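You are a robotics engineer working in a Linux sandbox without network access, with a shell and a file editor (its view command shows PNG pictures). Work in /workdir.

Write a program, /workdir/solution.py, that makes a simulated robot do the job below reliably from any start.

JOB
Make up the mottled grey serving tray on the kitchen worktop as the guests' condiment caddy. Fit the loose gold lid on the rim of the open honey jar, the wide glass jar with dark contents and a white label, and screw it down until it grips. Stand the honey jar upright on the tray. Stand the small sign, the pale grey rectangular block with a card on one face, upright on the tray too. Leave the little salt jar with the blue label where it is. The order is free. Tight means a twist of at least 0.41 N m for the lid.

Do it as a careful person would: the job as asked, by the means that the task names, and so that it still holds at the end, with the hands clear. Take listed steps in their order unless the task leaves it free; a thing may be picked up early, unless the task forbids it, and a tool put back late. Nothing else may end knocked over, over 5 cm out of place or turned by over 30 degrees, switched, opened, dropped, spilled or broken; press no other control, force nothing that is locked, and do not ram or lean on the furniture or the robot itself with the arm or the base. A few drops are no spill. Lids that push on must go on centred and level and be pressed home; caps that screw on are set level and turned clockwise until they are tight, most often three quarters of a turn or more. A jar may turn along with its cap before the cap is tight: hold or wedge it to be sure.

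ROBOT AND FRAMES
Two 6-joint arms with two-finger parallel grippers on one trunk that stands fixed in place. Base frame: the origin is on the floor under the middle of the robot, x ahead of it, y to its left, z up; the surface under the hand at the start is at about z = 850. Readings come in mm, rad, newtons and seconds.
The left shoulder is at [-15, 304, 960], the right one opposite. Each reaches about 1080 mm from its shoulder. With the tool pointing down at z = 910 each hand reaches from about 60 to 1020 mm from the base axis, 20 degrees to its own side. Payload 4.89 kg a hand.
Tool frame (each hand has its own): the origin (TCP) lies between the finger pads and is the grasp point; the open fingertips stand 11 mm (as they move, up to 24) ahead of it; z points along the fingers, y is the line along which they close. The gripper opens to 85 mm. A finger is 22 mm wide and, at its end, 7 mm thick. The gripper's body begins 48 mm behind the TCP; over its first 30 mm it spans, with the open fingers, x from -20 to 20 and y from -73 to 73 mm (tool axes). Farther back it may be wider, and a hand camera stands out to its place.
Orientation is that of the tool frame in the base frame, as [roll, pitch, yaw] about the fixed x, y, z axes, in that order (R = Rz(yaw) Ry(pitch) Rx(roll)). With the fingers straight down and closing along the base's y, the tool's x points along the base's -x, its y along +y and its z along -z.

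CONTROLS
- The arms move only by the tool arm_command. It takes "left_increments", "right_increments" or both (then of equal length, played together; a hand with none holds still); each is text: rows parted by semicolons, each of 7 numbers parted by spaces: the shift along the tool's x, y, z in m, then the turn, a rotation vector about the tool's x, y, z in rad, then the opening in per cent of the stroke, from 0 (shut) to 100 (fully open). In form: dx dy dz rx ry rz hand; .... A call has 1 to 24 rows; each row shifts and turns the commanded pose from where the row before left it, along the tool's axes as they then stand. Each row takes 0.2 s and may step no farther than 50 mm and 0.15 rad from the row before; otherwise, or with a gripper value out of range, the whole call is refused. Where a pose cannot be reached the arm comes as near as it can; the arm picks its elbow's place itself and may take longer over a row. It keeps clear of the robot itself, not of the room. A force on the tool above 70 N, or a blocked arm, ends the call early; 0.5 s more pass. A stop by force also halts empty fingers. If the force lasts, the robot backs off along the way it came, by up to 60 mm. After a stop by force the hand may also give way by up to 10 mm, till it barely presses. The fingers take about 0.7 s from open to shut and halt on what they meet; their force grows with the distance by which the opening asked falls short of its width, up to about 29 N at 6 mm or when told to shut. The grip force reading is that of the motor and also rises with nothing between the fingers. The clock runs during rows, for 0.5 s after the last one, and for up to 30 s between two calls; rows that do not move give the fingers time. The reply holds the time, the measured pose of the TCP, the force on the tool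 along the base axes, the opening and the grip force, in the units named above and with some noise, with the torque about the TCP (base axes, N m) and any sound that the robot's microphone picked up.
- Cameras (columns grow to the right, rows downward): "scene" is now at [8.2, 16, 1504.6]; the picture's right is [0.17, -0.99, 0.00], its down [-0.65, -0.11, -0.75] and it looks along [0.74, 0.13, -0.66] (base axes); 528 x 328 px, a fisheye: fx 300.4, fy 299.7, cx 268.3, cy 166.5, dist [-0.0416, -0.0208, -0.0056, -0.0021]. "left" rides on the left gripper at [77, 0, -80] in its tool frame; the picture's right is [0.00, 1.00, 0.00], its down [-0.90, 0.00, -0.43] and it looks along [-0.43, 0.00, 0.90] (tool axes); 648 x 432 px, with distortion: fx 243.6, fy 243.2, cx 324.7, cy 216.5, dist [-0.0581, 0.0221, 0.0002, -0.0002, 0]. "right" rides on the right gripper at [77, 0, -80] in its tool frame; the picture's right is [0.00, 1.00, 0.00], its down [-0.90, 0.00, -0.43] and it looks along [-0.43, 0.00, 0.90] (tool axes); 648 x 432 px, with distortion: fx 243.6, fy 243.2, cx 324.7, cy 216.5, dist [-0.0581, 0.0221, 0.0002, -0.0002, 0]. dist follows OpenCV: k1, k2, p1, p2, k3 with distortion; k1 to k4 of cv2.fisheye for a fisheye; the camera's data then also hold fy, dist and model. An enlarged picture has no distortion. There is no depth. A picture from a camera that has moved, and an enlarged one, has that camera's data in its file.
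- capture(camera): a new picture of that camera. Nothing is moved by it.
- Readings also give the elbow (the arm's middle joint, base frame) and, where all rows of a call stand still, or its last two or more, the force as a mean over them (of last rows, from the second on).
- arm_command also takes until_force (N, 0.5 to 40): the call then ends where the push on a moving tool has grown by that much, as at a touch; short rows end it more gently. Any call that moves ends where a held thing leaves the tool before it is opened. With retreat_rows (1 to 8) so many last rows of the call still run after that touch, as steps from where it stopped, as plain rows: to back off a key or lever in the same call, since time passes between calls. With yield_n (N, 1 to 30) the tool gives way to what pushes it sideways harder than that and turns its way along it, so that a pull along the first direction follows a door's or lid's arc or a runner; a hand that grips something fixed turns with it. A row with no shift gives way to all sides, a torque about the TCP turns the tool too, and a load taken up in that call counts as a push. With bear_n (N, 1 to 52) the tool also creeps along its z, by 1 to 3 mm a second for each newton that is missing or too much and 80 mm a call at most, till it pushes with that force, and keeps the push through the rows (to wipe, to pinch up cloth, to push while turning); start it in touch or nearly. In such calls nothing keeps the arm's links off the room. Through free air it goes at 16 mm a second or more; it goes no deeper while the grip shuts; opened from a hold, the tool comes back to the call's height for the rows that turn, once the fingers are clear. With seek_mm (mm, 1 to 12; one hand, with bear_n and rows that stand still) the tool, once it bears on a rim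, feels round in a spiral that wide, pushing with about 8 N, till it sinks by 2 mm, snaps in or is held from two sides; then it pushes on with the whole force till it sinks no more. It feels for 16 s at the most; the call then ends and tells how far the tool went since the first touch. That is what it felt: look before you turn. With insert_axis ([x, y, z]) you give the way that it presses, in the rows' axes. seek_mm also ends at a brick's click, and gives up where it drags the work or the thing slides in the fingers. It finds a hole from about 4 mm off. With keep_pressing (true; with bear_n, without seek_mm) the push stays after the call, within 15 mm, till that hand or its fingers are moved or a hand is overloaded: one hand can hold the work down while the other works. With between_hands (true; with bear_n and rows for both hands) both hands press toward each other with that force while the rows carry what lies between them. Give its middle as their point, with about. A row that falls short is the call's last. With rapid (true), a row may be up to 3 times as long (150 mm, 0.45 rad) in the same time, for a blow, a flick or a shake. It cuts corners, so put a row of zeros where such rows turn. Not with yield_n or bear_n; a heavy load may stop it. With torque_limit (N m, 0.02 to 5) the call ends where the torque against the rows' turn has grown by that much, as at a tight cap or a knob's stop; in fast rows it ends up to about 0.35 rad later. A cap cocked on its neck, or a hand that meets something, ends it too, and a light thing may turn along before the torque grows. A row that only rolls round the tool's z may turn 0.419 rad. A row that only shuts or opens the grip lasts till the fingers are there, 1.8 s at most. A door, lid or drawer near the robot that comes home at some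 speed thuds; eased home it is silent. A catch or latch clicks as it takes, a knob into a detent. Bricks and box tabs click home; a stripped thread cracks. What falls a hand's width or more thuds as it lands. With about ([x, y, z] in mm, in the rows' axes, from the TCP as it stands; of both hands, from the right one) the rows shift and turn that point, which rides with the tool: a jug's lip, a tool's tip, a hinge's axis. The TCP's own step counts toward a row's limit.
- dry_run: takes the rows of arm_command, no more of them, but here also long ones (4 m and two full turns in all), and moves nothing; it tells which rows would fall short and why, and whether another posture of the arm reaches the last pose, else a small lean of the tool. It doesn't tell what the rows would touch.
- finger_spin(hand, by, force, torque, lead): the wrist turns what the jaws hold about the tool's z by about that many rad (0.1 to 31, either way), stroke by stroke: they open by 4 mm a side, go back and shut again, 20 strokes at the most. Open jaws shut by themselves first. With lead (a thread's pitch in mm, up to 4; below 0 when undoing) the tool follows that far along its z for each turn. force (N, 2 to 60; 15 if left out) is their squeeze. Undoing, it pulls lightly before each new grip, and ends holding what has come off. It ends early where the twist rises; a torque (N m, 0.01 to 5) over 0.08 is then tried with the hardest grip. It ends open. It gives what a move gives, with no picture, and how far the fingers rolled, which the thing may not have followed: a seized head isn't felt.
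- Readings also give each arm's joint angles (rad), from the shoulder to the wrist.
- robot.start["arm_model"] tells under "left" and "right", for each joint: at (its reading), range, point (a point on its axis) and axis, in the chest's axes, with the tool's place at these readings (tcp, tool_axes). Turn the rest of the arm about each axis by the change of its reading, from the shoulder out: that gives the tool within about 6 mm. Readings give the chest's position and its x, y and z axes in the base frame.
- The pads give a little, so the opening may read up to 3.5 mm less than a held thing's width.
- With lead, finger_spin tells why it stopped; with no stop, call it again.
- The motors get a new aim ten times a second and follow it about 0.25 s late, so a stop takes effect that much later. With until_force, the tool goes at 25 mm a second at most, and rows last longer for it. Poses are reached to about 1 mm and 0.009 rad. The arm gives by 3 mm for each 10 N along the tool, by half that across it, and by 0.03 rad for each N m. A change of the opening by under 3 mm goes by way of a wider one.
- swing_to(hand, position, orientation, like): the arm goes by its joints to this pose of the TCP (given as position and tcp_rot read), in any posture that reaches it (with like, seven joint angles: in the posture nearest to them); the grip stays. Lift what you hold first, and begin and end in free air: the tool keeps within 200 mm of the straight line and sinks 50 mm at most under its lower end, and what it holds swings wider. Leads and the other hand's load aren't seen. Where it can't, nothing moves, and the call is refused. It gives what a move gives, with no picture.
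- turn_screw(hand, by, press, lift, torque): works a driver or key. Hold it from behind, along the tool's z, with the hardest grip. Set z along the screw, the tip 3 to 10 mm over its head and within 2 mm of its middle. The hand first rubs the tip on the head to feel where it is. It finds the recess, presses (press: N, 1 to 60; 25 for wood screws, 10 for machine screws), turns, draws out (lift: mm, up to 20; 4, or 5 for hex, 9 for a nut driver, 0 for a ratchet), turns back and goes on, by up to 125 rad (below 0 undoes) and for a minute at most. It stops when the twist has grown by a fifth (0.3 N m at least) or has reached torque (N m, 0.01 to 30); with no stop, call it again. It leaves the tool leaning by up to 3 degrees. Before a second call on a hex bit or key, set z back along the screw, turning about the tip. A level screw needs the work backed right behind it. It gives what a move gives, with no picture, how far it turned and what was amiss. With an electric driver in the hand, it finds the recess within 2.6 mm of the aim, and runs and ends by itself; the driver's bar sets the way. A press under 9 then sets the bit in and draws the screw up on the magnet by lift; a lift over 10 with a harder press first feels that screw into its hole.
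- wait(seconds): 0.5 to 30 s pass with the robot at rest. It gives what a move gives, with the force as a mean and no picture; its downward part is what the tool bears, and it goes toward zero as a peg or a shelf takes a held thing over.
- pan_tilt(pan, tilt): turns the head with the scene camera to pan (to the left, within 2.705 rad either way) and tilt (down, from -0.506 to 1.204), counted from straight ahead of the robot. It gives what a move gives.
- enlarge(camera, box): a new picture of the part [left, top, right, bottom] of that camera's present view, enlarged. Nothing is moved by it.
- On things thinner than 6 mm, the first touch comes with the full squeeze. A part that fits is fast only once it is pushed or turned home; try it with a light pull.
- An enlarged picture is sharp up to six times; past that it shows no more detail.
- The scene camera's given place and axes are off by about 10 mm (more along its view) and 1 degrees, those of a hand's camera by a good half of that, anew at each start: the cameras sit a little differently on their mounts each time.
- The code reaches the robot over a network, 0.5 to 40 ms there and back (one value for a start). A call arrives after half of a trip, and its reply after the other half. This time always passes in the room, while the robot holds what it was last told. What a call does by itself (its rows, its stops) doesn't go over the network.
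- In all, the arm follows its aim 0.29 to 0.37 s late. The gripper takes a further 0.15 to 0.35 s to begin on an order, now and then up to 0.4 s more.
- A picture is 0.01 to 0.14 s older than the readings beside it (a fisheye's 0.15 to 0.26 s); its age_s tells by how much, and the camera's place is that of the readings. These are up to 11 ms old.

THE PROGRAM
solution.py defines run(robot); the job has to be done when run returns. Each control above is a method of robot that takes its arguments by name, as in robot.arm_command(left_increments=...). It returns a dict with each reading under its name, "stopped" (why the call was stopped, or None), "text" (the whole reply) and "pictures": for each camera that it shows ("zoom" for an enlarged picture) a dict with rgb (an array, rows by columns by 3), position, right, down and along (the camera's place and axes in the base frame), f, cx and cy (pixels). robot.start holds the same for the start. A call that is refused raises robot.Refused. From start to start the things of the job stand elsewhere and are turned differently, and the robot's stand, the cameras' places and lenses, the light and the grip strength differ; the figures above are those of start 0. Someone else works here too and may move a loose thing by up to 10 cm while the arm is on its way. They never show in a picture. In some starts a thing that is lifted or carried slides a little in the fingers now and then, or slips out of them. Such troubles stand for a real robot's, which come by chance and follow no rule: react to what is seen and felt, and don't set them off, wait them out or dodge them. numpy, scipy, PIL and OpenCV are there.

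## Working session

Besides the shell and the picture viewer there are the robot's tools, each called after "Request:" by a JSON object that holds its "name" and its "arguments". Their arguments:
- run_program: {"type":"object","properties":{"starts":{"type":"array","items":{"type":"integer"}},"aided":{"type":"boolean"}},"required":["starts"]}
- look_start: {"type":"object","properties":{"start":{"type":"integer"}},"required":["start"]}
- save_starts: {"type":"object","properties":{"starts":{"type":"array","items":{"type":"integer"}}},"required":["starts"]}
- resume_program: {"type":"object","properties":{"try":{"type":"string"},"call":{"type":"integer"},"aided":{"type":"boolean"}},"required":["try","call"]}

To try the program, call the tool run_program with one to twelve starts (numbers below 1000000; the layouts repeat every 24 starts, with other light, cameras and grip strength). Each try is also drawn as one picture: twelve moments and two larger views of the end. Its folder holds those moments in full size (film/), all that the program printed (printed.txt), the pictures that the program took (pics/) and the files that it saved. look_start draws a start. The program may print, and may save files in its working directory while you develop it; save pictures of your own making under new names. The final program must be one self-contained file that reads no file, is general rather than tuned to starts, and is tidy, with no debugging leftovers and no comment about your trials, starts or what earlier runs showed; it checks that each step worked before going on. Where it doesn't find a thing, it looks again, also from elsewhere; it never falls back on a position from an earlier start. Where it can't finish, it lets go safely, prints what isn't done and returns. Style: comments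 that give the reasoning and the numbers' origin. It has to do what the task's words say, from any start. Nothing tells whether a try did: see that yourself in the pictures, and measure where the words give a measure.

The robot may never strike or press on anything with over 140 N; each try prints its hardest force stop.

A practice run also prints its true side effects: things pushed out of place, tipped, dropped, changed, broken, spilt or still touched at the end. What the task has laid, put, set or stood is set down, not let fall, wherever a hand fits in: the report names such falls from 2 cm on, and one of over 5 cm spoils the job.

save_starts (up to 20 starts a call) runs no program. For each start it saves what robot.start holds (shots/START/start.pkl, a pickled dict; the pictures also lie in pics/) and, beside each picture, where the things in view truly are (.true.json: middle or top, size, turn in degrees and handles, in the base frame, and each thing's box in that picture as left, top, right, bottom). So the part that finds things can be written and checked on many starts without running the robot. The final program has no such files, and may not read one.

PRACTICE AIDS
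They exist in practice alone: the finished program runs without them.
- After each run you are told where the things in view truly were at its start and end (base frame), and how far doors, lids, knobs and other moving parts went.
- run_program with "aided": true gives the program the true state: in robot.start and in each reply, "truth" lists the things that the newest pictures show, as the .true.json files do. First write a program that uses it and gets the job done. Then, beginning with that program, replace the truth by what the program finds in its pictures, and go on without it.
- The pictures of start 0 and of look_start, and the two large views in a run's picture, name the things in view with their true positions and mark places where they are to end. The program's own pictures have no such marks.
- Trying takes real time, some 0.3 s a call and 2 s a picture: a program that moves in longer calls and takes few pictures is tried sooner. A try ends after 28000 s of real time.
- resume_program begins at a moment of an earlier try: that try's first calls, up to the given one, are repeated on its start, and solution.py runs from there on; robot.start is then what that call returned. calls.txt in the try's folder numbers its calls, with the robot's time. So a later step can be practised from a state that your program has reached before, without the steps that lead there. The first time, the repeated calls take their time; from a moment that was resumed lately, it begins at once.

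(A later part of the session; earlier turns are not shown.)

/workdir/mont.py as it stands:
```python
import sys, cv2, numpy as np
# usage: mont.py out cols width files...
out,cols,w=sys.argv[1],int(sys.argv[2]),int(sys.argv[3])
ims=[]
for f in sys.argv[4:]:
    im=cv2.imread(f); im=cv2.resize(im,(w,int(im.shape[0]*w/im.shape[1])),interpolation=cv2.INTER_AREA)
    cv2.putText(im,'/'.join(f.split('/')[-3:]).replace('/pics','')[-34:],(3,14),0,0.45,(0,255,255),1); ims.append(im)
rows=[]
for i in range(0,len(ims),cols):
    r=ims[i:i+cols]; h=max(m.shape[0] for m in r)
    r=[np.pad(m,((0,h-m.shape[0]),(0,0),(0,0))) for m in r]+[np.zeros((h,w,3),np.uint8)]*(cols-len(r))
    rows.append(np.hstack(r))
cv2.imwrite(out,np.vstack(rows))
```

Request:
{"name": "resume_program", "arguments": {"try": "004_start0", "call": 25, "aided": true}}

```text
start 0: the program ran to its end; ended at 96 s after 34 calls; force stops 0; side effects: breakfast honey is still touched; picture: runs/006_start0/film.png
truly, at the start (base frame, mm): breakfast honey jar middle [716.0, -174.0, 898.0], turned -50.0 degrees; serving tray middle [1052.0, -221.0, 858.0], turned -42.0 degrees; wifi sign middle [903.0, -2.0, 907.0], turned -78.0 degrees; lid middle [615.0, -290.0, 857.0], turned -45.0 degrees; salt jar middle [748.0, -341.0, 892.0], turned -45.0 degrees
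truly, at the end (base frame, mm): breakfast honey jar middle [722.0, -173.0, 898.0], turned 20.0 degrees; serving tray middle [1052.0, -221.0, 858.0], turned -42.0 degrees; wifi sign middle [903.0, -2.0, 907.0], turned -78.0 degrees; lid middle [722.0, -173.0, 943.0], turned 135.0 degrees; salt jar middle [748.0, -341.0, 892.0], turned -45.0 degrees; front right burner knob middle [368.0, 460.0, 760.0], turned to 0.0 degrees (shut 0.0, open 160.0)
truly, parts that move: front right burner knob turns from 0 (shut) to 160 (open) degrees: 0 at the start, 0 to 0 on the way, 0 at the end
[0.1, -0.5, 10.9] M [0.02, 0.13, 0.14] gap 59.4 28.7  
      lid [718.0, -174.0, 943.0] -98.0 0 jar [718.0, -174.0, 898.0] 145.0 0 rel 117.0
grip t 71.8 right [718.2, -174.4, 954.8] [3.14, 0.0, 1.745] F [0.4, 0.9, 0.2] M [-0.02, 0.0, 0.03] gap 77.2 0.1  
go t 74.5 right [718.0, -174.3, 950.5] [3.14, 0.0, 3.142] F [0.6, 0.1, 0.0] M [-0.03, 0.01, -0.02] gap 77.2 0.0  
go t 76.8 right [718.5, -174.3, 952.9] [3.138, 0.0, -2.143] F [0.4, 0.1, -0.6] M [0.04, -0.01, 0.0] gap 77.2 0.1  
grip t 79.0 right [718.4, -174.3, 953.0] [3.14, 0.002, -2.145] F [1.3, -0.3, 0.5] M [0.01, -0.03, 0.0] gap 58.5 28.4  
      lid [718.0, -174.0, 943.0] -98.0 0 jar [718.0, -174.0, 898.0] 145.0 0 rel 117.0
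turn t 80.5 right [719.4, -174.0, 952.6] [-3.137, 0.014, -2.533] F [-0.4, 1.5, 22.2] M [-0.08, 0.05, 0.24] gap 58.5 27.8  
      lid [719.0, -174.0, 943.0] -120.0 0 jar [719.0, -174.0, 898.0] 124.0 0 rel 116.0
turn t 82.0 right [720.1, -173.5, 951.7] [-3.141, 0.012, -2.934] F [0.1, -0.4, 22.6] M [-0.1, -0.13, 0.23] gap 58.0 28.7  
      lid [720.0, -174.0, 943.0] -142.0 0 jar [720.0, -174.0, 898.0] 103.0 0 rel 115.0
turn t 83.5 right [719.9, -174.2, 951.0] [3.136, 0.014, 2.948] F [1.6, -1.3, 23.6] M [-0.08, 0.03, 0.23] gap 58.0 28.6  
      lid [720.0, -174.0, 943.0] -165.0 0 jar [720.0, -174.0, 898.0] 80.0 0 rel 115.0
grip t 85.7 right [720.0, -174.2, 951.0] [3.136, 0.014, 2.948] F [-0.2, 0.5, -0.2] M [0.01, 0.03, 0.02] gap 77.4 0.0  
go t 86.8 right [718.6, -173.7, 941.8] [-3.141, -0.012, 3.131] F [-0.3, 1.1, -0.2] M [0.04, 0.01, 0.02] gap 77.4 0.1  
go t 89.1 right [719.9, -173.9, 953.9] [3.14, -0.002, -2.138] F [1.6, -0.4, 0.7] M [0.0, 0.01, 0.03] gap 77.4 0.1  
grip t 91.0 right [720.0, -174.0, 953.9] [3.138, -0.002, -2.136] F [-1.0, -0.3, -0.3] M [0.07, 0.02, 0.03] gap 59.1 28.8  
      lid [720.0, -174.0, 943.0] -165.0 0 jar [720.0, -174.0, 898.0] 80.0 0 rel 115.0
turn t 92.5 right [720.5, -173.6, 943.2] [-3.14, 0.003, -2.529] F [0.1, -0.2, 21.3] M [-0.07, 0.08, 0.26] gap 59.1 29.2  
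      lid [721.0, -174.0, 943.0] 178.0 0 jar [721.0, -174.0, 898.0] 63.0 0 rel 115.0
turn t 94.0 right [721.7, -173.2, 942.0] [-3.14, 0.014, -2.927] F [-0.2, -1.1, 36.8] M [-0.08, -0.04, 0.35] gap 59.7 29.4  
      lid [722.0, -173.0, 943.0] 156.0 0 jar [722.0, -173.0, 898.0] 41.0 0 rel 115.0
turn t 95.6 right [721.8, -173.1, 939.9] [3.138, 0.01, 2.957] F [0.6, -0.1, 36.3] M [0.02, -0.03, 0.33] gap 61.4 29.3  
      lid [722.0, -173.0, 943.0] 135.0 0 jar [722.0, -173.0, 898.0] 20.0 0 rel 115.0
```

```bash
cd /workdir; cat $(ls -d runs/* | tail -1)/printed.txt | cut -c1-220
```

```text
grip t 33.2 right [717.6, -174.1, 959.0] [3.126, -0.005, 0.749] F [0.5, 0.1, 1.5] M [0.0, -0.03, 0.0] gap 77.0 0.0  
go t 37.5 right [716.6, -174.3, 950.4] [3.13, -0.014, 3.14] F [0.1, -0.4, 0.4] M [0.01, 0.0, 0.03] gap 77.0 0.0  
go t 39.8 right [716.5, -173.9, 955.6] [-3.142, -0.003, -2.142] F [-0.1, -0.3, -0.7] M [-0.02, 0.02, 0.02] gap 77.0 0.0  
grip t 41.8 right [716.8, -174.1, 955.7] [3.14, -0.003, -2.142] F [1.2, -0.9, -0.3] M [0.0, 0.01, -0.02] gap 59.3 28.7  
      lid [717.0, -174.0, 944.0] 177.0 0 jar [717.0, -174.0, 898.0] -54.0 0 rel 231.0
turn t 43.3 right [716.6, -174.0, 955.4] [3.14, -0.002, -2.541] F [-2.1, -0.7, 11.2] M [0.05, 0.12, 0.01] gap 59.3 28.9  
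      lid [717.0, -174.0, 944.0] 154.0 0 jar [717.0, -174.0, 898.0] -55.0 0 rel 209.0
turn t 44.8 right [716.4, -173.9, 955.2] [-3.141, 0.0, -2.939] F [-1.7, -0.5, 11.0] M [-0.06, 0.11, 0.05] gap 59.3 29.3  
      lid [717.0, -174.0, 943.0] 131.0 0 jar [717.0, -174.0, 898.0] -55.0 0 rel 186.0
turn t 46.3 right [716.4, -173.6, 954.8] [-3.142, 0.0, 2.943] F [-2.3, -0.7, 8.9] M [-0.06, 0.01, 0.01] gap 59.3 29.2  
      lid [717.0, -174.0, 943.0] 108.0 0 jar [717.0, -174.0, 898.0] -55.0 0 rel 163.0
turn t 47.8 right [716.8, -173.1, 954.6] [3.141, 0.002, 2.541] F [-0.8, -0.8, 7.8] M [0.23, 0.02, 0.04] gap 59.3 28.7  
      lid [717.0, -173.0, 943.0] 85.0 0 jar [717.0, -174.0, 898.0] -56.0 0 rel 141.0
turn t 49.3 right [717.0, -173.3, 954.4] [3.136, 0.0, 2.143] F [0.1, 0.9, 8.0] M [-0.05, -0.17, 0.12] gap 59.3 28.4  
      lid [717.0, -174.0, 943.0] 63.0 0 jar [717.0, -174.0, 898.0] -58.0 0 rel 121.0
turn t 50.8 right [717.7, -173.3, 954.5] [3.133, 0.0, 1.742] F [2.4, 0.4, 8.7] M [-0.07, -0.19, 0.13] gap 59.3 28.5  
      lid [718.0, -174.0, 943.0] 40.0 0 jar [718.0, -174.0, 898.0] -79.0 0 rel 119.0
grip t 52.9 right [717.7, -173.2, 954.5] [3.133, 0.002, 1.74] F [0.2, 0.0, 0.6] M [-0.02, 0.0, -0.01] gap 76.3 0.0  
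go t 55.8 right [717.6, -174.6, 949.3] [-3.136, -0.014, 3.138] F [-0.2, -0.2, -0.2] M [0.02, -0.04, -0.01] gap 76.3 0.1  
go t 58.1 right [717.7, -173.7, 954.4] [3.141, 0.003, -2.142] F [-0.3, 0.5, -0.5] M [0.01, 0.0, -0.02] gap 76.3 0.1  
grip t 60.3 right [717.8, -173.7, 954.6] [3.14, 0.003, -2.14] F [0.3, 0.4, 0.4] M [-0.01, 0.01, -0.03] gap 59.4 28.9  
      lid [718.0, -174.0, 943.0] 40.0 0 jar [718.0, -174.0, 898.0] -79.0 0 rel 119.0
turn t 61.8 right [718.0, -174.0, 954.6] [3.14, 0.007, -2.531] F [-1.4, -1.8, 12.1] M [-0.04, 0.09, 0.17] gap 59.4 29.1  
      lid [718.0, -174.0, 943.0] 17.0 0 jar [718.0, -174.0, 898.0] -100.0 0 rel 117.0
turn t 63.3 right [717.9, -173.8, 954.6] [3.14, 0.009, -2.934] F [-1.7, -0.5, 10.7] M [0.0, 0.04, 0.17] gap 59.4 28.7  
      lid [718.0, -174.0, 943.0] -6.0 0 jar [718.0, -174.0, 898.0] -123.0 0 rel 117.0
turn t 65.0 right [718.8, -173.9, 954.7] [3.14, 0.007, 2.944] F [0.6, 0.5, 10.9] M [-0.02, 0.02, 0.06] gap 59.4 28.8  
      lid [719.0, -174.0, 943.0] -29.0 0 jar [719.0, -174.0, 898.0] -146.0 0 rel 117.0
turn t 66.5 right [718.7, -174.0, 954.7] [3.14, 0.005, 2.55] F [1.5, 0.2, 10.8] M [-0.06, -0.12, 0.12] gap 59.4 28.9  
      lid [719.0, -174.0, 943.0] -52.0 0 jar [719.0, -174.0, 898.0] -169.0 0 rel 117.0
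turn t 68.0 right [718.8, -175.3, 954.8] [3.138, 0.005, 2.147] F [1.7, -1.6, 9.8] M [-0.28, 0.13, 0.13] gap 59.4 28.6  
      lid [719.0, -175.0, 943.0] -75.0 0 jar [719.0, -175.0, 898.0] 168.0 0 rel 117.0
turn t 69.5 right [718.2, -174.4, 954.9] [3.14, 0.0, 1.749] F [0.1, -0.5, 10.9] M [0.02, 0.13, 0.14] gap 59.4 28.7  
      lid [718.0, -174.0, 943.0] -98.0 0 jar [718.0, -174.0, 898.0] 145.0 0 rel 117.0
grip t 71.8 right [718.2, -174.4, 954.8] [3.14, 0.0, 1.745] F [0.4, 0.9, 0.2] M [-0.02, 0.0, 0.03] gap 77.2 0.1  
go t 74.5 right [718.0, -174.3, 950.5] [3.14, 0.0, 3.142] F [0.6, 0.1, 0.0] M [-0.03, 0.01, -0.02] gap 77.2 0.0  
go t 76.8 right [718.5, -174.3, 952.9] [3.138, 0.0, -2.143] F [0.4, 0.1, -0.6] M [0.04, -0.01, 0.0] gap 77.2 0.1  
grip t 79.0 right [718.4, -174.3, 953.0] [3.14, 0.002, -2.145] F [1.3, -0.3, 0.5] M [0.01, -0.03, 0.0] gap 58.5 28.4  
      lid [718.0, -174.0, 943.0] -98.0 0 jar [718.0, -174.0, 898.0] 145.0 0 rel 117.0
turn t 80.5 right [719.4, -174.0, 952.6] [-3.137, 0.014, -2.533] F [-0.4, 1.5, 22.2] M [-0.08, 0.05, 0.24] gap 58.5 27.8  
      lid [719.0, -174.0, 943.0] -120.0 0 jar [719.0, -174.0, 898.0] 124.0 0 rel 116.0
turn t 82.0 right [720.1, -173.5, 951.7] [-3.141, 0.012, -2.934] F [0.1, -0.4, 22.6] M [-0.1, -0.13, 0.23] gap 58.0 28.7  
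      lid [720.0, -174.0, 943.0] -142.0 0 jar [720.0, -174.0, 898.0] 103.0 0 rel 115.0
turn t 83.5 right [719.9, -174.2, 951.0] [3.136, 0.014, 2.948] F [1.6, -1.3, 23.6] M [-0.08, 0.03, 0.23] gap 58.0 28.6  
      lid [720.0, -174.0, 943.0] -165.0 0 jar [720.0, -174.0, 898.0] 80.0 0 rel 115.0
grip t 85.7 right [720.0, -174.2, 951.0] [3.136, 0.014, 2.948] F [-0.2, 0.5, -0.2] M [0.01, 0.03, 0.02] gap 77.4 0.0  
go t 86.8 right [718.6, -173.7, 941.8] [-3.141, -0.012, 3.131] F [-0.3, 1.1, -0.2] M [0.04, 0.01, 0.02] gap 77.4 0.1  
go t 89.1 right [719.9, -173.9, 953.9] [3.14, -0.002, -2.138] F [1.6, -0.4, 0.7] M [0.0, 0.01, 0.03] gap 77.4 0.1  
grip t 91.0 right [720.0, -174.0, 953.9] [3.138, -0.002, -2.136] F [-1.0, -0.3, -0.3] M [0.07, 0.02, 0.03] gap 59.1 28.8  
      lid [720.0, -174.0, 943.0] -165.0 0 jar [720.0, -174.0, 898.0] 80.0 0 rel 115.0
turn t 92.5 right [720.5, -173.6, 943.2] [-3.14, 0.003, -2.529] F [0.1, -0.2, 21.3] M [-0.07, 0.08, 0.26] gap 59.1 29.2  
      lid [721.0, -174.0, 943.0] 178.0 0 jar [721.0, -174.0, 898.0] 63.0 0 rel 115.0
turn t 94.0 right [721.7, -173.2, 942.0] [-3.14, 0.014, -2.927] F [-0.2, -1.1, 36.8] M [-0.08, -0.04, 0.35] gap 59.7 29.4  
      lid [722.0, -173.0, 943.0] 156.0 0 jar [722.0, -173.0, 898.0] 41.0 0 rel 115.0
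turn t 95.6 right [721.8, -173.1, 939.9] [3.138, 0.01, 2.957] F [0.6, -0.1, 36.3] M [0.02, -0.03, 0.33] gap 61.4 29.3  
      lid [722.0, -173.0, 943.0] 135.0 0 jar [722.0, -173.0, 898.0] 20.0 0 rel 115.0
```

```bash
cd /workdir; grep -a "stopped in row" runs/004_start0/printed.txt | cut -c130-; mkdir -p src; cat > geo.py <<'E'
import pickle, json, numpy as np, cv2
def proj(pic,P):
    d=P-pic['position']; x=d@pic['right'];y=d@pic['down'];z=d@pic['along']
    a=x/z;b=y/z;r=np.hypot(a,b)
    if pic.get('model')=='fisheye':
        t=np.arctan(r);k=pic['dist'];s=t*(1+k[0]*t**2+k[1]*t**4+k[2]*t**6+k[3]*t**8)/r
    elif pic.get('model')=='radial':
        k=pic['dist'];s=1+k[0]*r*r+k[1]*r**4
    else: s=1
    return pic['cx']+pic['f']*a*s, pic['cy']+pic.get('fy',pic['f'])*b*s
out=[]
for s in (7,11,13,22):
    pic=pickle.load(open(f'shots/{s}/start.pkl','rb'))['pictures']['scene']
    xs=np.arange(1500,200,-3.);ys=np.arange(1100,-1000,-3.)
    X,Y=np.meshgrid(xs,ys,indexing='ij')
    u,v=proj(pic,np.stack([X,Y,X*0+850],-1))
    im=cv2.remap(pic['rgb'],u.astype('f4'),v.astype('f4'),cv2.INTER_LINEAR)
    im=(255*(im/255.)**0.6).astype('u1')
    for x in range(400,1500,200): cv2.line(im,(0,int((1500-x)/3)),(700,int((1500-x)/3)),(0,160,0),1); cv2.putText(im,str(x),(0,int((1500-x)/3)),0,.4,(0,255,0))
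    for y in range(-800,1100,200): cv2.line(im,(int((1100-y)/3),0),(int((1100-y)/3),500),(0,160,0),1); cv2.putText(im,str(y),(int((1100-y)/3),12),0,.4,(0,255,0))
    out.append(im)
cv2.imwrite('pics/a.png',np.vstack([np.hstack(out[:2]),np.hstack(out[2:])])[:,:,::-1])
E
python3 geo.py
```

```text
(right hand): the force on the tool changed by as much as was asked; the commanded pose now lies on the row's line, as far along as the tool got {'stopped in row 4 (right hand)': "the force on the tool changed by as much as was asked; the commanded pose now lies on the row's line, as far along as the tool got"}
```

View /workdir/pics/a.png

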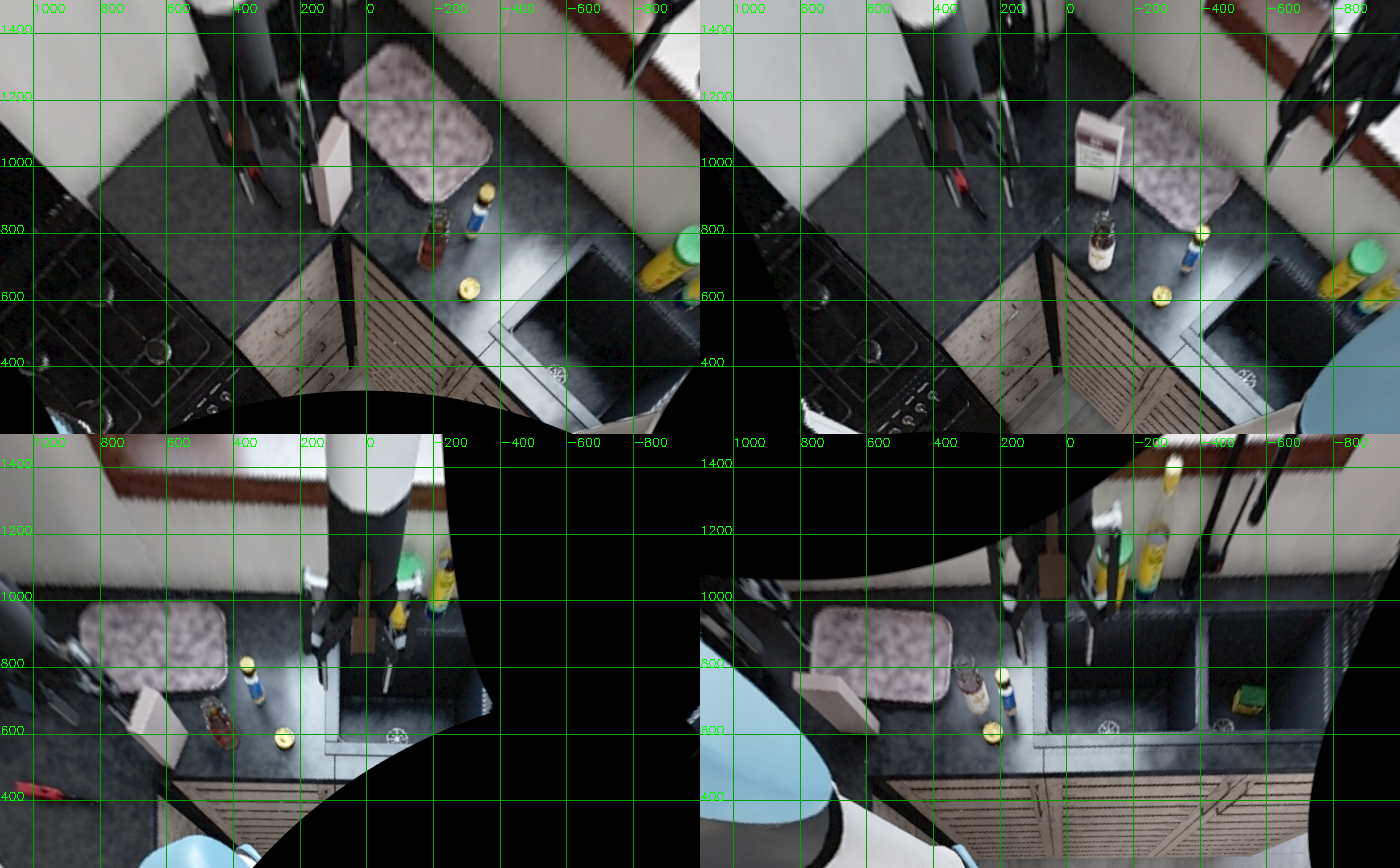

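```bash
cd /workdir; cat > src/a_head.py <<'E'
"""Make up the condiment caddy: close the honey jar, then stand it and the sign on the tray.

Lengths are in mm, angles in rad, forces in N and twists in N m, all in the base frame.

A hand pose is (x, y, z, heading, tilt). The fingers always close along a level line, so
that what they hold stays upright. The heading is the side on which the hand camera stands
out; a positive tilt leans the fingers toward that side, which turns the camera up.
"""
from dataclasses import dataclass, replace

import cv2
import numpy as np
from scipy.spatial.transform import Rotation

WORKTOP = 850.0                 # height of the worktop, as given with the job
TRAY_FLOOR = WORKTOP + 7.0      # the tray's bottom is 7 mm thick
UP = np.array([0.0, 0.0, 1.0])

# Outer sizes of the things: length, width, height. Jars and lid are round.
SIZE = {
    "tray": (260.0, 420.0, 16.0),
    "sign": (120.0, 40.0, 115.0),
    "jar": (70.0, 70.0, 96.0),
    "lid": (60.0, 60.0, 14.0),
    "salt": (44.0, 44.0, 85.0),
}
ROUND = ("jar", "lid", "salt")


class Setback(Exception):
    """A step did not work; the hands are made safe and the scene is looked at afresh."""


def wrap(angle):
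    return (angle + np.pi) % (2 * np.pi) - np.pi


def level(angle):
    """Level unit vectors at these bearings."""
    return np.stack([np.cos(angle), np.sin(angle), np.zeros_like(angle)], -1)


def bearing(vector):
    return np.arctan2(vector[..., 1], vector[..., 0])


def grid(*axes):
    """Every combination of the given values, one to a row."""
    return np.stack(np.meshgrid(*axes, indexing="ij"), -1).reshape(-1, len(axes)).astype(float)


@dataclass
class Thing:
    """An upright thing: the middle of its foot, and the bearing of its length."""
    kind: str
    x: float
    y: float
    z: float = WORKTOP
    yaw: float = 0.0

    @property
    def foot(self):
        return np.array([self.x, self.y, self.z])

    @property
    def top(self):
        return self.z + SIZE[self.kind][2]

    def local(self, points):
        """Points in the thing's own axes."""
        return (points - self.foot) @ Rotation.from_euler("z", self.yaw).as_matrix()

    def beyond_edge(self, points):
        """Level distance of points from the thing's footprint; below zero inside it."""
        length, width, _ = SIZE[self.kind]
        own = np.abs(self.local(points))
        if self.kind in ROUND:
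            return np.hypot(own[..., 0], own[..., 1]) - length / 2
        return box_distance(own[..., 0] - length / 2, own[..., 1] - width / 2)

    def distance(self, points):
        """Distance of points from the thing; below zero inside it."""
        return box_distance(self.beyond_edge(points), points[..., 2] - self.top)


def box_distance(a, b):
    """Joins the distances beyond two faces that are square to each other."""
    return np.hypot(np.maximum(a, 0), np.maximum(b, 0)) + np.minimum(np.maximum(a, b), 0)


E
cat > src/b_arm.py <<'E'
# ---------------------------------------------------------------------------- the arms

# Link lengths as arm_model gives them: upper arm, forearm, the wrist's sideways offset,
# the wrist link, and from the wrist's centre to the TCP.
UPPER_ARM, FOREARM, OFFSET, WRIST, HAND = 425.0, 392.0, 134.0, 100.0, 242.0
STROKE = 85.0                   # the gripper's full opening
SPARE_REACH = 10.0              # arm_model is good to 6 mm, and a straight elbow is unsteady
SPARE_TURN = 0.06               # kept from the ends of each joint's range
CLEAR = 6.0                     # least planned gap between the robot and anything else
HIGH = WORKTOP + 175.0          # TCP height at which the hand passes over all the things


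def tool_axes(poses):
    """Rotation matrices (tool x, y, z as columns) of hand poses."""
    ahead = level(poses[..., 3])
    cos, sin = np.cos(poses[..., 4:5]), np.sin(poses[..., 4:5])
    x, z = ahead * cos + UP * sin, ahead * sin - UP * cos
    return np.stack([x, np.cross(z, x), z], -1)


def shifted(poses, by):
    moved = np.array(poses, float)
    moved[..., :3] += by
    return moved


def backed(poses, distance):
    """The poses drawn back along the fingers."""
    return shifted(poses, -distance * tool_axes(poses)[..., 2])


def raised(poses, height=HIGH):
    return shifted(poses, np.maximum(height - poses[..., 2:3], 0) * UP)


def tip_reach(gap):
    """How far the fingertips stand ahead of the TCP: 11 mm open, 24 mm shut, on a 57 mm link."""
    return np.sqrt(57.0 ** 2 - (gap / 2 - 5.0) ** 2) - 32.0


def hand_balls(gap):
    """Balls (x, y, z, radius in tool axes) that enclose the hand; the fingers come first."""
    pad, tip = gap / 2 + 4, tip_reach(gap)
    fingers = [(x, s * pad, z, 5.0) for s in (-1, 1) for x in (-7, 7) for z in (tip - 5, tip - 18)]
    links = [(0, s * y, z, r) for s in (-1, 1)
             for y, z, r in ((pad + 9, tip - 38, 14), (pad + 12, -48, 16), (56, -70, 18))]
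    palm = [(x, y, -56, 8.0) for x in (-13, 0, 13) for y in (-24, 0, 24)]
    body = [(0, 0, -82, 27)] + [(0, 0, z, 41) for z in (-115, -145, -180, -210)]
    camera = [(80, 0, -90, 26), (55, 0, -115, 14)]
    return np.array(fingers + links + palm + body + camera, float)


FINGER_BALLS = 14               # so many of hand_balls belong to the fingers and their links


def through(*poses):
    """Poses at close steps along straight lines through the given ones."""
    path = [np.array([poses[0]], float)]
    for a, b in zip(poses, poses[1:]):
        steps = max(np.linalg.norm(b[:3] - a[:3]) / 12.0, np.abs(b[3:] - a[3:]).max() / 0.07, 1)
        path.append(np.linspace(a, b, int(np.ceil(steps)) + 1)[1:])
    return np.concatenate(path)


class Kinematics:
    """Closed-form joint angles of one arm, for planning many poses at once.

    The elbow is always up. With the wrist unflipped the arm reaches farthest with the tool
    pointing down; flipped, the wrist lies above a level tool and so clears the worktop.
    """

    def __init__(self, start, side):
        model = start["arm_model"][side]
        self.base = np.array(start["chest position"]) + model["point"][0]
        self.range = np.array(model["range"])
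        self.mirror = 1.0 if side == "right" else -1.0

    def solve(self, poses, flipped=False):
        """Joint angles, the reach left over (below zero: no solution) and balls round the arm."""
        axes = tool_axes(poses)
        x, z = axes[..., 0], axes[..., 2]
        centre = poses[..., :3] - HAND * z - self.base
        radius = np.maximum(np.hypot(centre[..., 0], centre[..., 1]), OFFSET + 1)
        azimuth = bearing(centre) - self.mirror * np.arcsin(OFFSET / radius)
        out, aside = level(azimuth), self.mirror * level(azimuth + np.pi / 2)
        sign = -1.0 if flipped else 1.0
        pitch = sign * np.arccos(np.clip((z * aside).sum(-1), -1, 1))
        lean = np.arctan2(-sign * z[..., 2], sign * (z * out).sum(-1))
        link = out * np.sin(lean)[..., None] + UP * np.cos(lean)[..., None]
        wrist = centre - WRIST * link - OFFSET * aside
        span = np.linalg.norm(wrist, axis=-1)
        bend = np.arccos(np.clip((span ** 2 - UPPER_ARM ** 2 - FOREARM ** 2)
                                 / (2 * UPPER_ARM * FOREARM), -1, 1))
        lift = (np.arctan2((wrist * out).sum(-1), wrist[..., 2])
                - np.arctan2(FOREARM * np.sin(bend), UPPER_ARM + FOREARM * np.cos(bend)))
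        middle = self.range[4].mean()
        nod = wrap(lift + bend + np.pi / 2 - lean - middle) + middle
        roll = self.mirror * np.arctan2((np.cross(x, link) * z).sum(-1), -(x * link).sum(-1))
        joints = np.stack([self.mirror * azimuth, lift, 0 * lift, bend, nod, pitch, roll], -1)

        room = np.minimum(joints - self.range[:, 0], self.range[:, 1] - joints)
        within = np.delete(room, 2, -1).min(-1) > SPARE_TURN        # joint 3 is a dummy
        # Near a straight wrist, or near the base axis, small steps need large joint turns.
        steady = (np.abs(np.sin(pitch)) > 0.35) & (radius > 280)
        spare = np.where(within & steady, UPPER_ARM + FOREARM - span - SPARE_REACH, -1.0)

        elbow = UPPER_ARM * (out * np.sin(lift)[..., None] + UP * np.cos(lift)[..., None])
        parts = [(centre, 46), (centre + 25 * link, 44), (centre - 55 * link, 46),
                 (centre - WRIST * link, 60), (wrist + 65 * aside, 46), (wrist, 62),
                 (elbow, 75), (elbow + OFFSET * aside, 75)]
        parts += [(wrist + (elbow - wrist) * k / 6, 48) for k in range(1, 6)]
        places = np.stack([place for place, _ in parts], -2) + self.base
        return joints, spare, (places, np.array([size for _, size in parts], float))


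E
cat > t_ik.py <<'E'
import pickle
exec(open('src/a_head.py').read()+open('src/b_arm.py').read())
np.set_printoptions(precision=3,suppress=True,linewidth=200)
for s in (0,13,7):
    d=pickle.load(open(f'shots/{s}/start.pkl','rb'))
    for h in ('left','right'):
        k=Kinematics(d,h)
        p=np.array([*d[h+'_position'],np.pi,0])
        j,sp,b=k.solve(p)
        print(j,d[h+'_joint angles'],sp,b[0][7],d[h+'_elbow'])
        # independent check through arm_model at random poses
        m=d['arm_model'][h]; rng=np.random.default_rng(0); worst=0
        for i in range(300):
            p=np.array([rng.uniform(400,900),rng.uniform(-400,400),rng.uniform(880,1100),rng.uniform(-3,3),rng.uniform(-1.4,1.4)])
            j,sp,b=k.solve(p,i%2==0)
            if sp<0: continue
            T=np.eye(4)
            for a,pt,q0,q in zip(m['axis'],m['point'],m['at'],j):
                R=Rotation.from_rotvec(np.array(a)*(q-q0)).as_matrix(); M=np.eye(4); M[:3,:3]=R; M[:3,3]=pt-R@pt; T=T@M
            e=T[:3,:3]@m['tcp']+T[:3,3]+d['chest position']-p[:3]
            worst=max(worst,np.abs(e).max(),1000*np.abs(T[:3,:3]@np.array(m['tool_axes']).T-tool_axes(p)).max())
        print('worst',worst)
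print([tip_reach(g) for g in (85,70,60,40,0)])
E
python3 t_ik.py
```

```text
[ 0.579 -0.017 -0.     1.375  1.358  1.571  0.579] [0.579, -0.017, 0.0, 1.375, 1.358, 1.571, 0.579] 175.16193891339913 [ -19.504  311.915 1384.938] [48.2, 417.0, 1384.8]
worst 0.30604033396627983
[-0.191 -0.203 -0.     1.621  1.418  1.571 -0.191] [-0.192, -0.204, 0.0, 1.621, 1.417, 1.571, -0.192] 243.37556840493164 [   1.16  -272.058 1376.261] [-22.3, -396.8, 1377.0]
worst 0.2646461008352641
[-0.644 -0.473 -0.     1.946  1.473  1.571 -0.644] [-0.644, -0.473, 0.0, 1.946, 1.473, 1.571, -0.644] 346.317148127245 [ -14.309  196.587 1338.305] [-91.1, 296.0, 1337.8]
worst 0.16461770439674117
[0.719 0.146 0.    1.284 1.43  1.571 0.719] [0.719, 0.145, 0.0, 1.285, 1.429, 1.571, 0.719] 152.4121443056124 [  18.193 -278.644 1380.404] [103.4, -375.1, 1381.6]
worst 0.19861963292985055
[0.282 0.117 0.    1.499 1.616 1.571 0.282] [0.283, 0.117, 0.0, 1.499, 1.616, 1.571, 0.283] 208.38907267836282 [  70.458  277.544 1382.077] [105.6, 400.9, 1381.1]
worst 0.23051615383873347
[-0.181 -0.02  -0.     1.398  1.378  1.571 -0.181] [-0.182, -0.019, 0.0, 1.396, 1.377, 1.571, -0.182] 181.21583235006722 [  76.001 -286.599 1384.918] [53.4, -413.3, 1384.5]
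worst 0.11555827875342484
[np.float64(10.927264063762557), np.float64(16.466483264210538), np.float64(19.22499389946279), np.float64(22.99090833947008), np.float64(24.78027826631356)]
```

```bash
cd /workdir; cat > exp.py <<'E'
def run(robot):
    for pan,tilt in ((0.8,0.15),(1.5,0.15),(-0.8,0.15),(-1.6,0.15)):
        robot.pan_tilt(pan=pan,tilt=tilt); robot.capture(camera='scene')
E
cat explib.py exp.py > solution.py
```

```text
(no output)
```

Request:
{"name": "run_program", "arguments": {"starts": [4,13], "aided": true}}

```text
start 4: the program ran to its end; ended at 7 s after 8 calls; force stops 0; side effects: none; picture: runs/007_start4/film.png
truly, at the start (base frame, mm): breakfast honey jar middle [803.0, -129.0, 898.0], turned -20.0 degrees; serving tray middle [1042.0, -329.0, 858.0], turned 143.0 degrees; wifi sign middle [949.0, -39.0, 907.0], turned -130.0 degrees; lid middle [686.0, -290.0, 857.0], turned -45.0 degrees; salt jar middle [717.0, -391.0, 892.0], turned -45.0 degrees
truly, at the end (base frame, mm): breakfast honey jar middle [803.0, -129.0, 898.0], turned -20.0 degrees; serving tray middle [1042.0, -329.0, 858.0], turned 143.0 degrees; wifi sign middle [949.0, -39.0, 907.0], turned -130.0 degrees; lid middle [686.0, -290.0, 857.0], turned -45.0 degrees; salt jar middle [717.0, -391.0, 892.0], turned -45.0 degrees

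start 13: the program ran to its end; ended at 7 s after 8 calls; force stops 0; side effects: none; picture: runs/007_start13/film.png
truly, at the start (base frame, mm): breakfast honey jar middle [595.0, 401.0, 898.0], turned 126.0 degrees; serving tray middle [850.0, 613.0, 858.0], turned 3.0 degrees; wifi sign middle [560.0, 560.0, 907.0], turned 159.0 degrees; lid middle [590.0, 230.0, 857.0], turned 0.0 degrees
truly, at the end (base frame, mm): breakfast honey jar middle [595.0, 401.0, 898.0], turned 126.0 degrees; serving tray middle [850.0, 613.0, 858.0], turned 3.0 degrees; wifi sign middle [560.0, 560.0, 907.0], turned 159.0 degrees; lid middle [590.0, 230.0, 857.0], turned 0.0 degrees
```

```bash
cd /workdir; python3 mont.py pics/a.png 3 528 $(ls runs/007*/pics/*.png runs/008*/pics/*.png | grep -v 000_); ls runs
```

```text
003_start0
004_start0
005_start0
006_start0
007_start13
007_start4ls: cannot access 'runs/008*/pics/*.png': No such file or directory
```

View /workdir/pics/a.png

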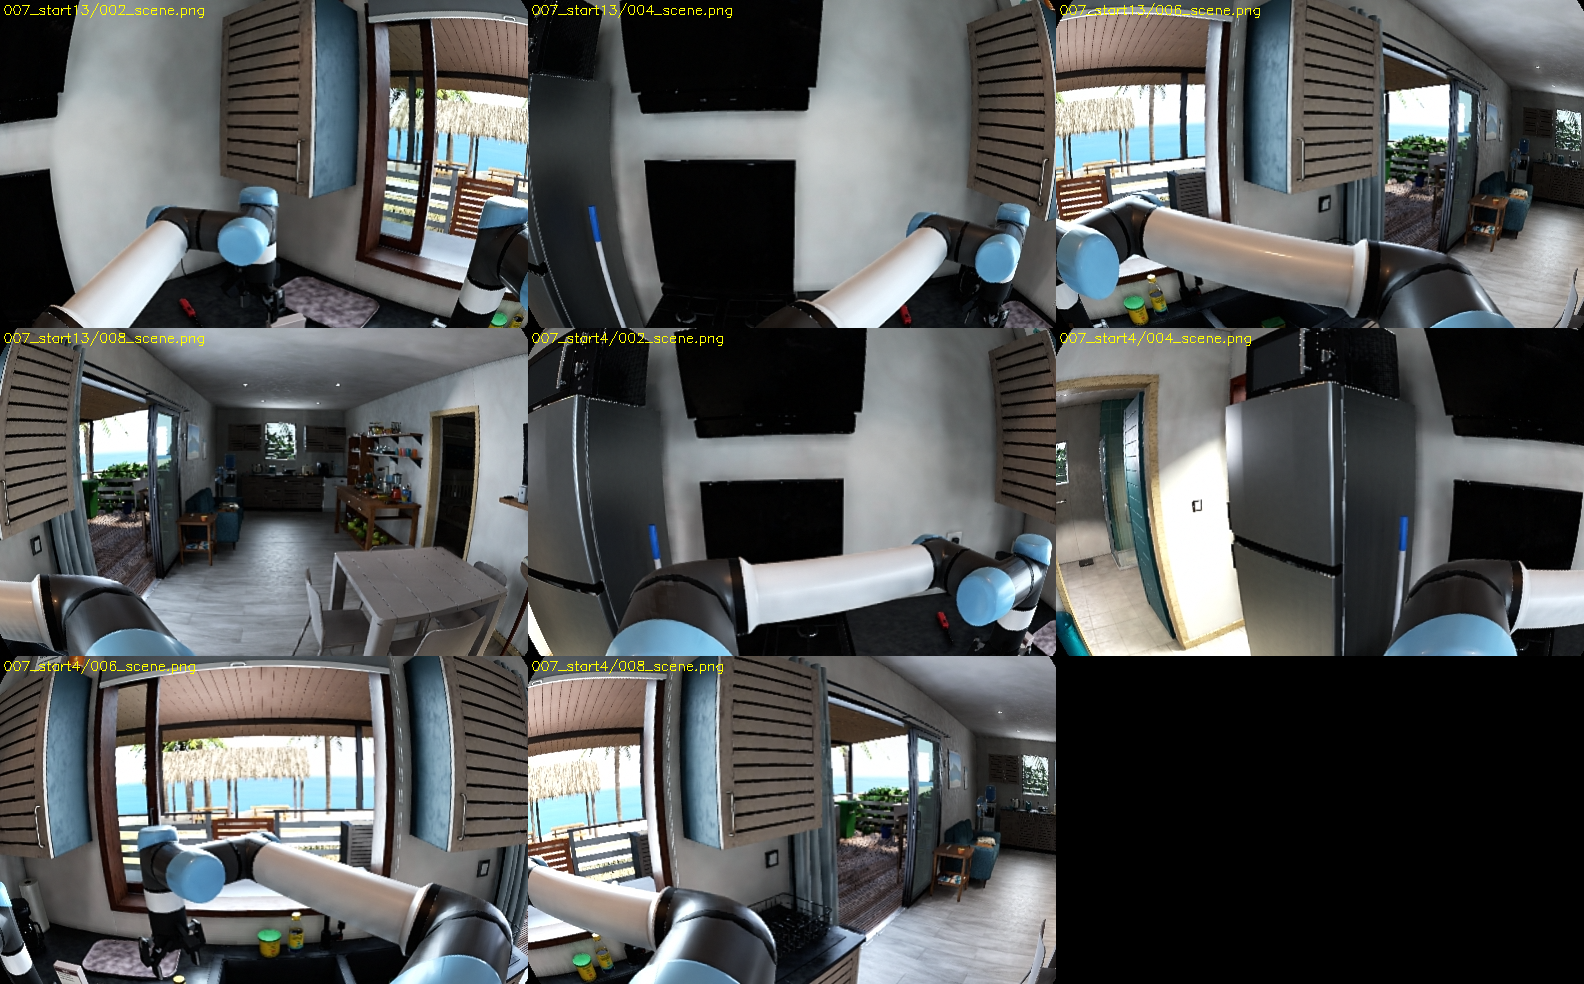

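```bash
cd /workdir; cat > geo2.py <<'E'
import json, numpy as np, cv2
np.set_printoptions(precision=0,suppress=True)
def ray(f,u,v):
    c=json.load(open(f))
    if c.get('model')=='fisheye':
        K=np.array([[c['f'],0,c['cx']],[0,c['fy'],c['cy']],[0,0,1]])
        a,b=cv2.fisheye.undistortPoints(np.array([[[u,v]]],float),K,np.array(c['dist']))[0,0]
    else: a,b=(u-c['cx'])/c['f'],(v-c['cy'])/c['f']
    return np.array(c['position']),a*np.array(c['right'])+b*np.array(c['down'])+np.array(c['along'])
def hit(f,u,v,n,d):
    o,r=ray(f,u,v); n=np.array(n,float); return o+r*(d-o@n)/(r@n)
f='runs/007_start13/pics/002_scene.json'
b=hit(f,357,184,(1,0,0),1040); print('cupboard back right',b)
print('front right',hit(f,310,197,(0,0,1),b[2]),'front left',hit(f,222,178,(0,0,1),b[2]))
print('sill',hit(f,357,262,(1,0,0),1030))
f='runs/003_start0/pics/004_zoom.json'
toB=lambda p: np.array([(p[0]-p[1])/2**.5-50,(p[0]+p[1])/2**.5,p[2]])
for n,u,v in (('coffee foot',50,230),('coffee foot r',85,215),('towel',85,188),('corner',77,347),('wall',260,222),('sink corner',381,456)):
    p=hit(f,u,v,(0,0,1),850); print(n,p,toB(p))
print('cupboard',toB(hit(f,155,18,(0,0,1),b[2])))
f='runs/007_start13/pics/004_scene.json'
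print('broom',hit(f,64,205,(0,1,0),1000),'stove lid',hit(f,267,160,(0,1,0),1150),hit(f,117,160,(0,1,0),1150))
E
python3 geo2.py
```

```text
cupboard back right [1040.  646. 1321.]
front right [ 745.  658. 1321.] front left [ 735. 1132. 1321.]
sill [1030.  607.  987.]
coffee foot [1238.  150.  850.] [719. 981. 850.]
coffee foot r [1294.   74.  850.] [813. 967. 850.]
towel [1440.   73.  850.] [ 916. 1070.  850.]
corner [818.  87. 850.] [467. 640. 850.]
wall [1179. -319.  850.] [1009.  608.  850.]
sink corner [ 499. -327.  850.] [534. 122. 850.]
cupboard [ 741.  650. 1321.]
broom [-757. 1000. 1296.] stove lid [  -9. 1150. 1430.] [-573. 1150. 1438.]
```

```bash
cd /workdir; cat > layouts.py <<'E'
import json, pickle, numpy as np
NAME={'breakfast honey jar':'jar','serving tray':'tray','wifi sign':'sign','lid':'lid','salt jar':'salt'}
def truth_things(Thing,lst):
    return {NAME[t['name']]:Thing(NAME[t['name']],t['centre'][0],t['centre'][1],t['foot_top_z'][0],np.radians(t['yaw'])) for t in lst if t['name'] in NAME}
def layout(Thing,s):
    th={}
    for c in ['scene','left','right']:
        th.update(truth_things(Thing,json.load(open(f'shots/{s}/pics/000_{c}.true.json'))['things']))
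    extra={9:{'salt':(770,-310)},13:{'salt':(690,305)},16:{'salt':(720,180),'lid':(590,230)},21:{'salt':(700,210)},23:{'salt':(650,150)}}
    for k,v in extra.get(s,{}).items(): th.setdefault(k,Thing(k,*v))
    return pickle.load(open(f'shots/{s}/start.pkl','rb')),th
E
cat > t_park.py <<'E'
from layouts import *
exec(open('src/a_head.py').read()+open('src/b_arm.py').read())
np.set_printoptions(precision=0,suppress=True,linewidth=200)
eye=np.array([10,0,1510.])
for stand,ss in (('A',[s for s in range(24) if s not in (13,16,21,22,23)]),('B',(13,16,21,22,23))):
  pts=[]
  for s in ss:
    d,th=layout(Thing,s)
    for t in th.values():
        r=200 if t.kind=='tray' else 110
        pts+=[t.foot+r*level(np.array(a)) for a in np.arange(0,6.2,.8)]
  pts=np.array(pts); dirs=(pts-eye)/np.linalg.norm(pts-eye,axis=1)[:,None]
  for h in ('left','right'):
    k=Kinematics(d,h); print(stand,h,'bearing 0..100')
    for r in (350,400,450,500,550):
        row=[]
        for b in np.radians(np.arange(0,101,10))*-k.mirror:
            p=np.array([*(k.base+r*level(b))[:2],1040,b+np.pi,0])
            j,sp,(pl,ra)=k.solve(p); hb=hand_balls(85)
            pl=np.vstack([pl,p[:3]+hb[:,:3]@tool_axes(p).T]); ra=np.r_[ra,hb[:,3]]
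            v=pl-eye; t=np.maximum(dirs@v.T,0); dist=np.sqrt(np.maximum((v*v).sum(1)-t*t,0))
            row.append(100*(dist<ra).any(1).mean())
        print('  ',r,np.array(row))
E
python3 t_park.py
```

```text
A left bearing 0..100
   350 [0. 0. 0. 0. 0. 0. 0. 0. 0. 0. 0.]
   400 [0. 0. 0. 0. 0. 0. 0. 0. 0. 0. 0.]
   450 [0. 0. 0. 0. 0. 0. 0. 0. 0. 0. 0.]
   500 [0. 0. 0. 0. 0. 0. 0. 0. 0. 0. 0.]
   550 [0. 0. 0. 0. 0. 0. 0. 0. 0. 0. 0.]
A right bearing 0..100
   350 [1. 0. 0. 0. 0. 0. 0. 0. 0. 0. 0.]
   400 [1. 0. 0. 0. 0. 0. 0. 0. 0. 0. 0.]
   450 [0. 0. 0. 0. 0. 0. 0. 0. 0. 0. 0.]
   500 [1. 0. 0. 0. 0. 0. 0. 0. 0. 0. 0.]
   550 [0. 0. 0. 0. 0. 0. 0. 0. 0. 0. 0.]
B left bearing 0..100
   350 [ 8.  2.  1.  2.  6. 11. 10.  6.  1.  1.  0.]
   400 [9. 2. 0. 0. 0. 0. 0. 0. 0. 0. 0.]
   450 [6. 2. 0. 0. 0. 0. 0. 0. 0. 0. 0.]
   500 [4. 0. 0. 0. 0. 0. 0. 0. 0. 0. 0.]
   550 [4. 2. 0. 0. 0. 0. 0. 0. 0. 0. 0.]
B right bearing 0..100
   350 [0. 0. 0. 0. 0. 0. 0. 0. 0. 0. 0.]
   400 [0. 0. 0. 0. 0. 0. 0. 0. 0. 0. 0.]
   450 [0. 0. 0. 0. 0. 0. 0. 0. 0. 0. 0.]
   500 [0. 0. 0. 0. 0. 0. 0. 0. 0. 0. 0.]
   550 [0. 0. 0. 0. 0. 0. 0. 0. 0. 0. 0.]
```

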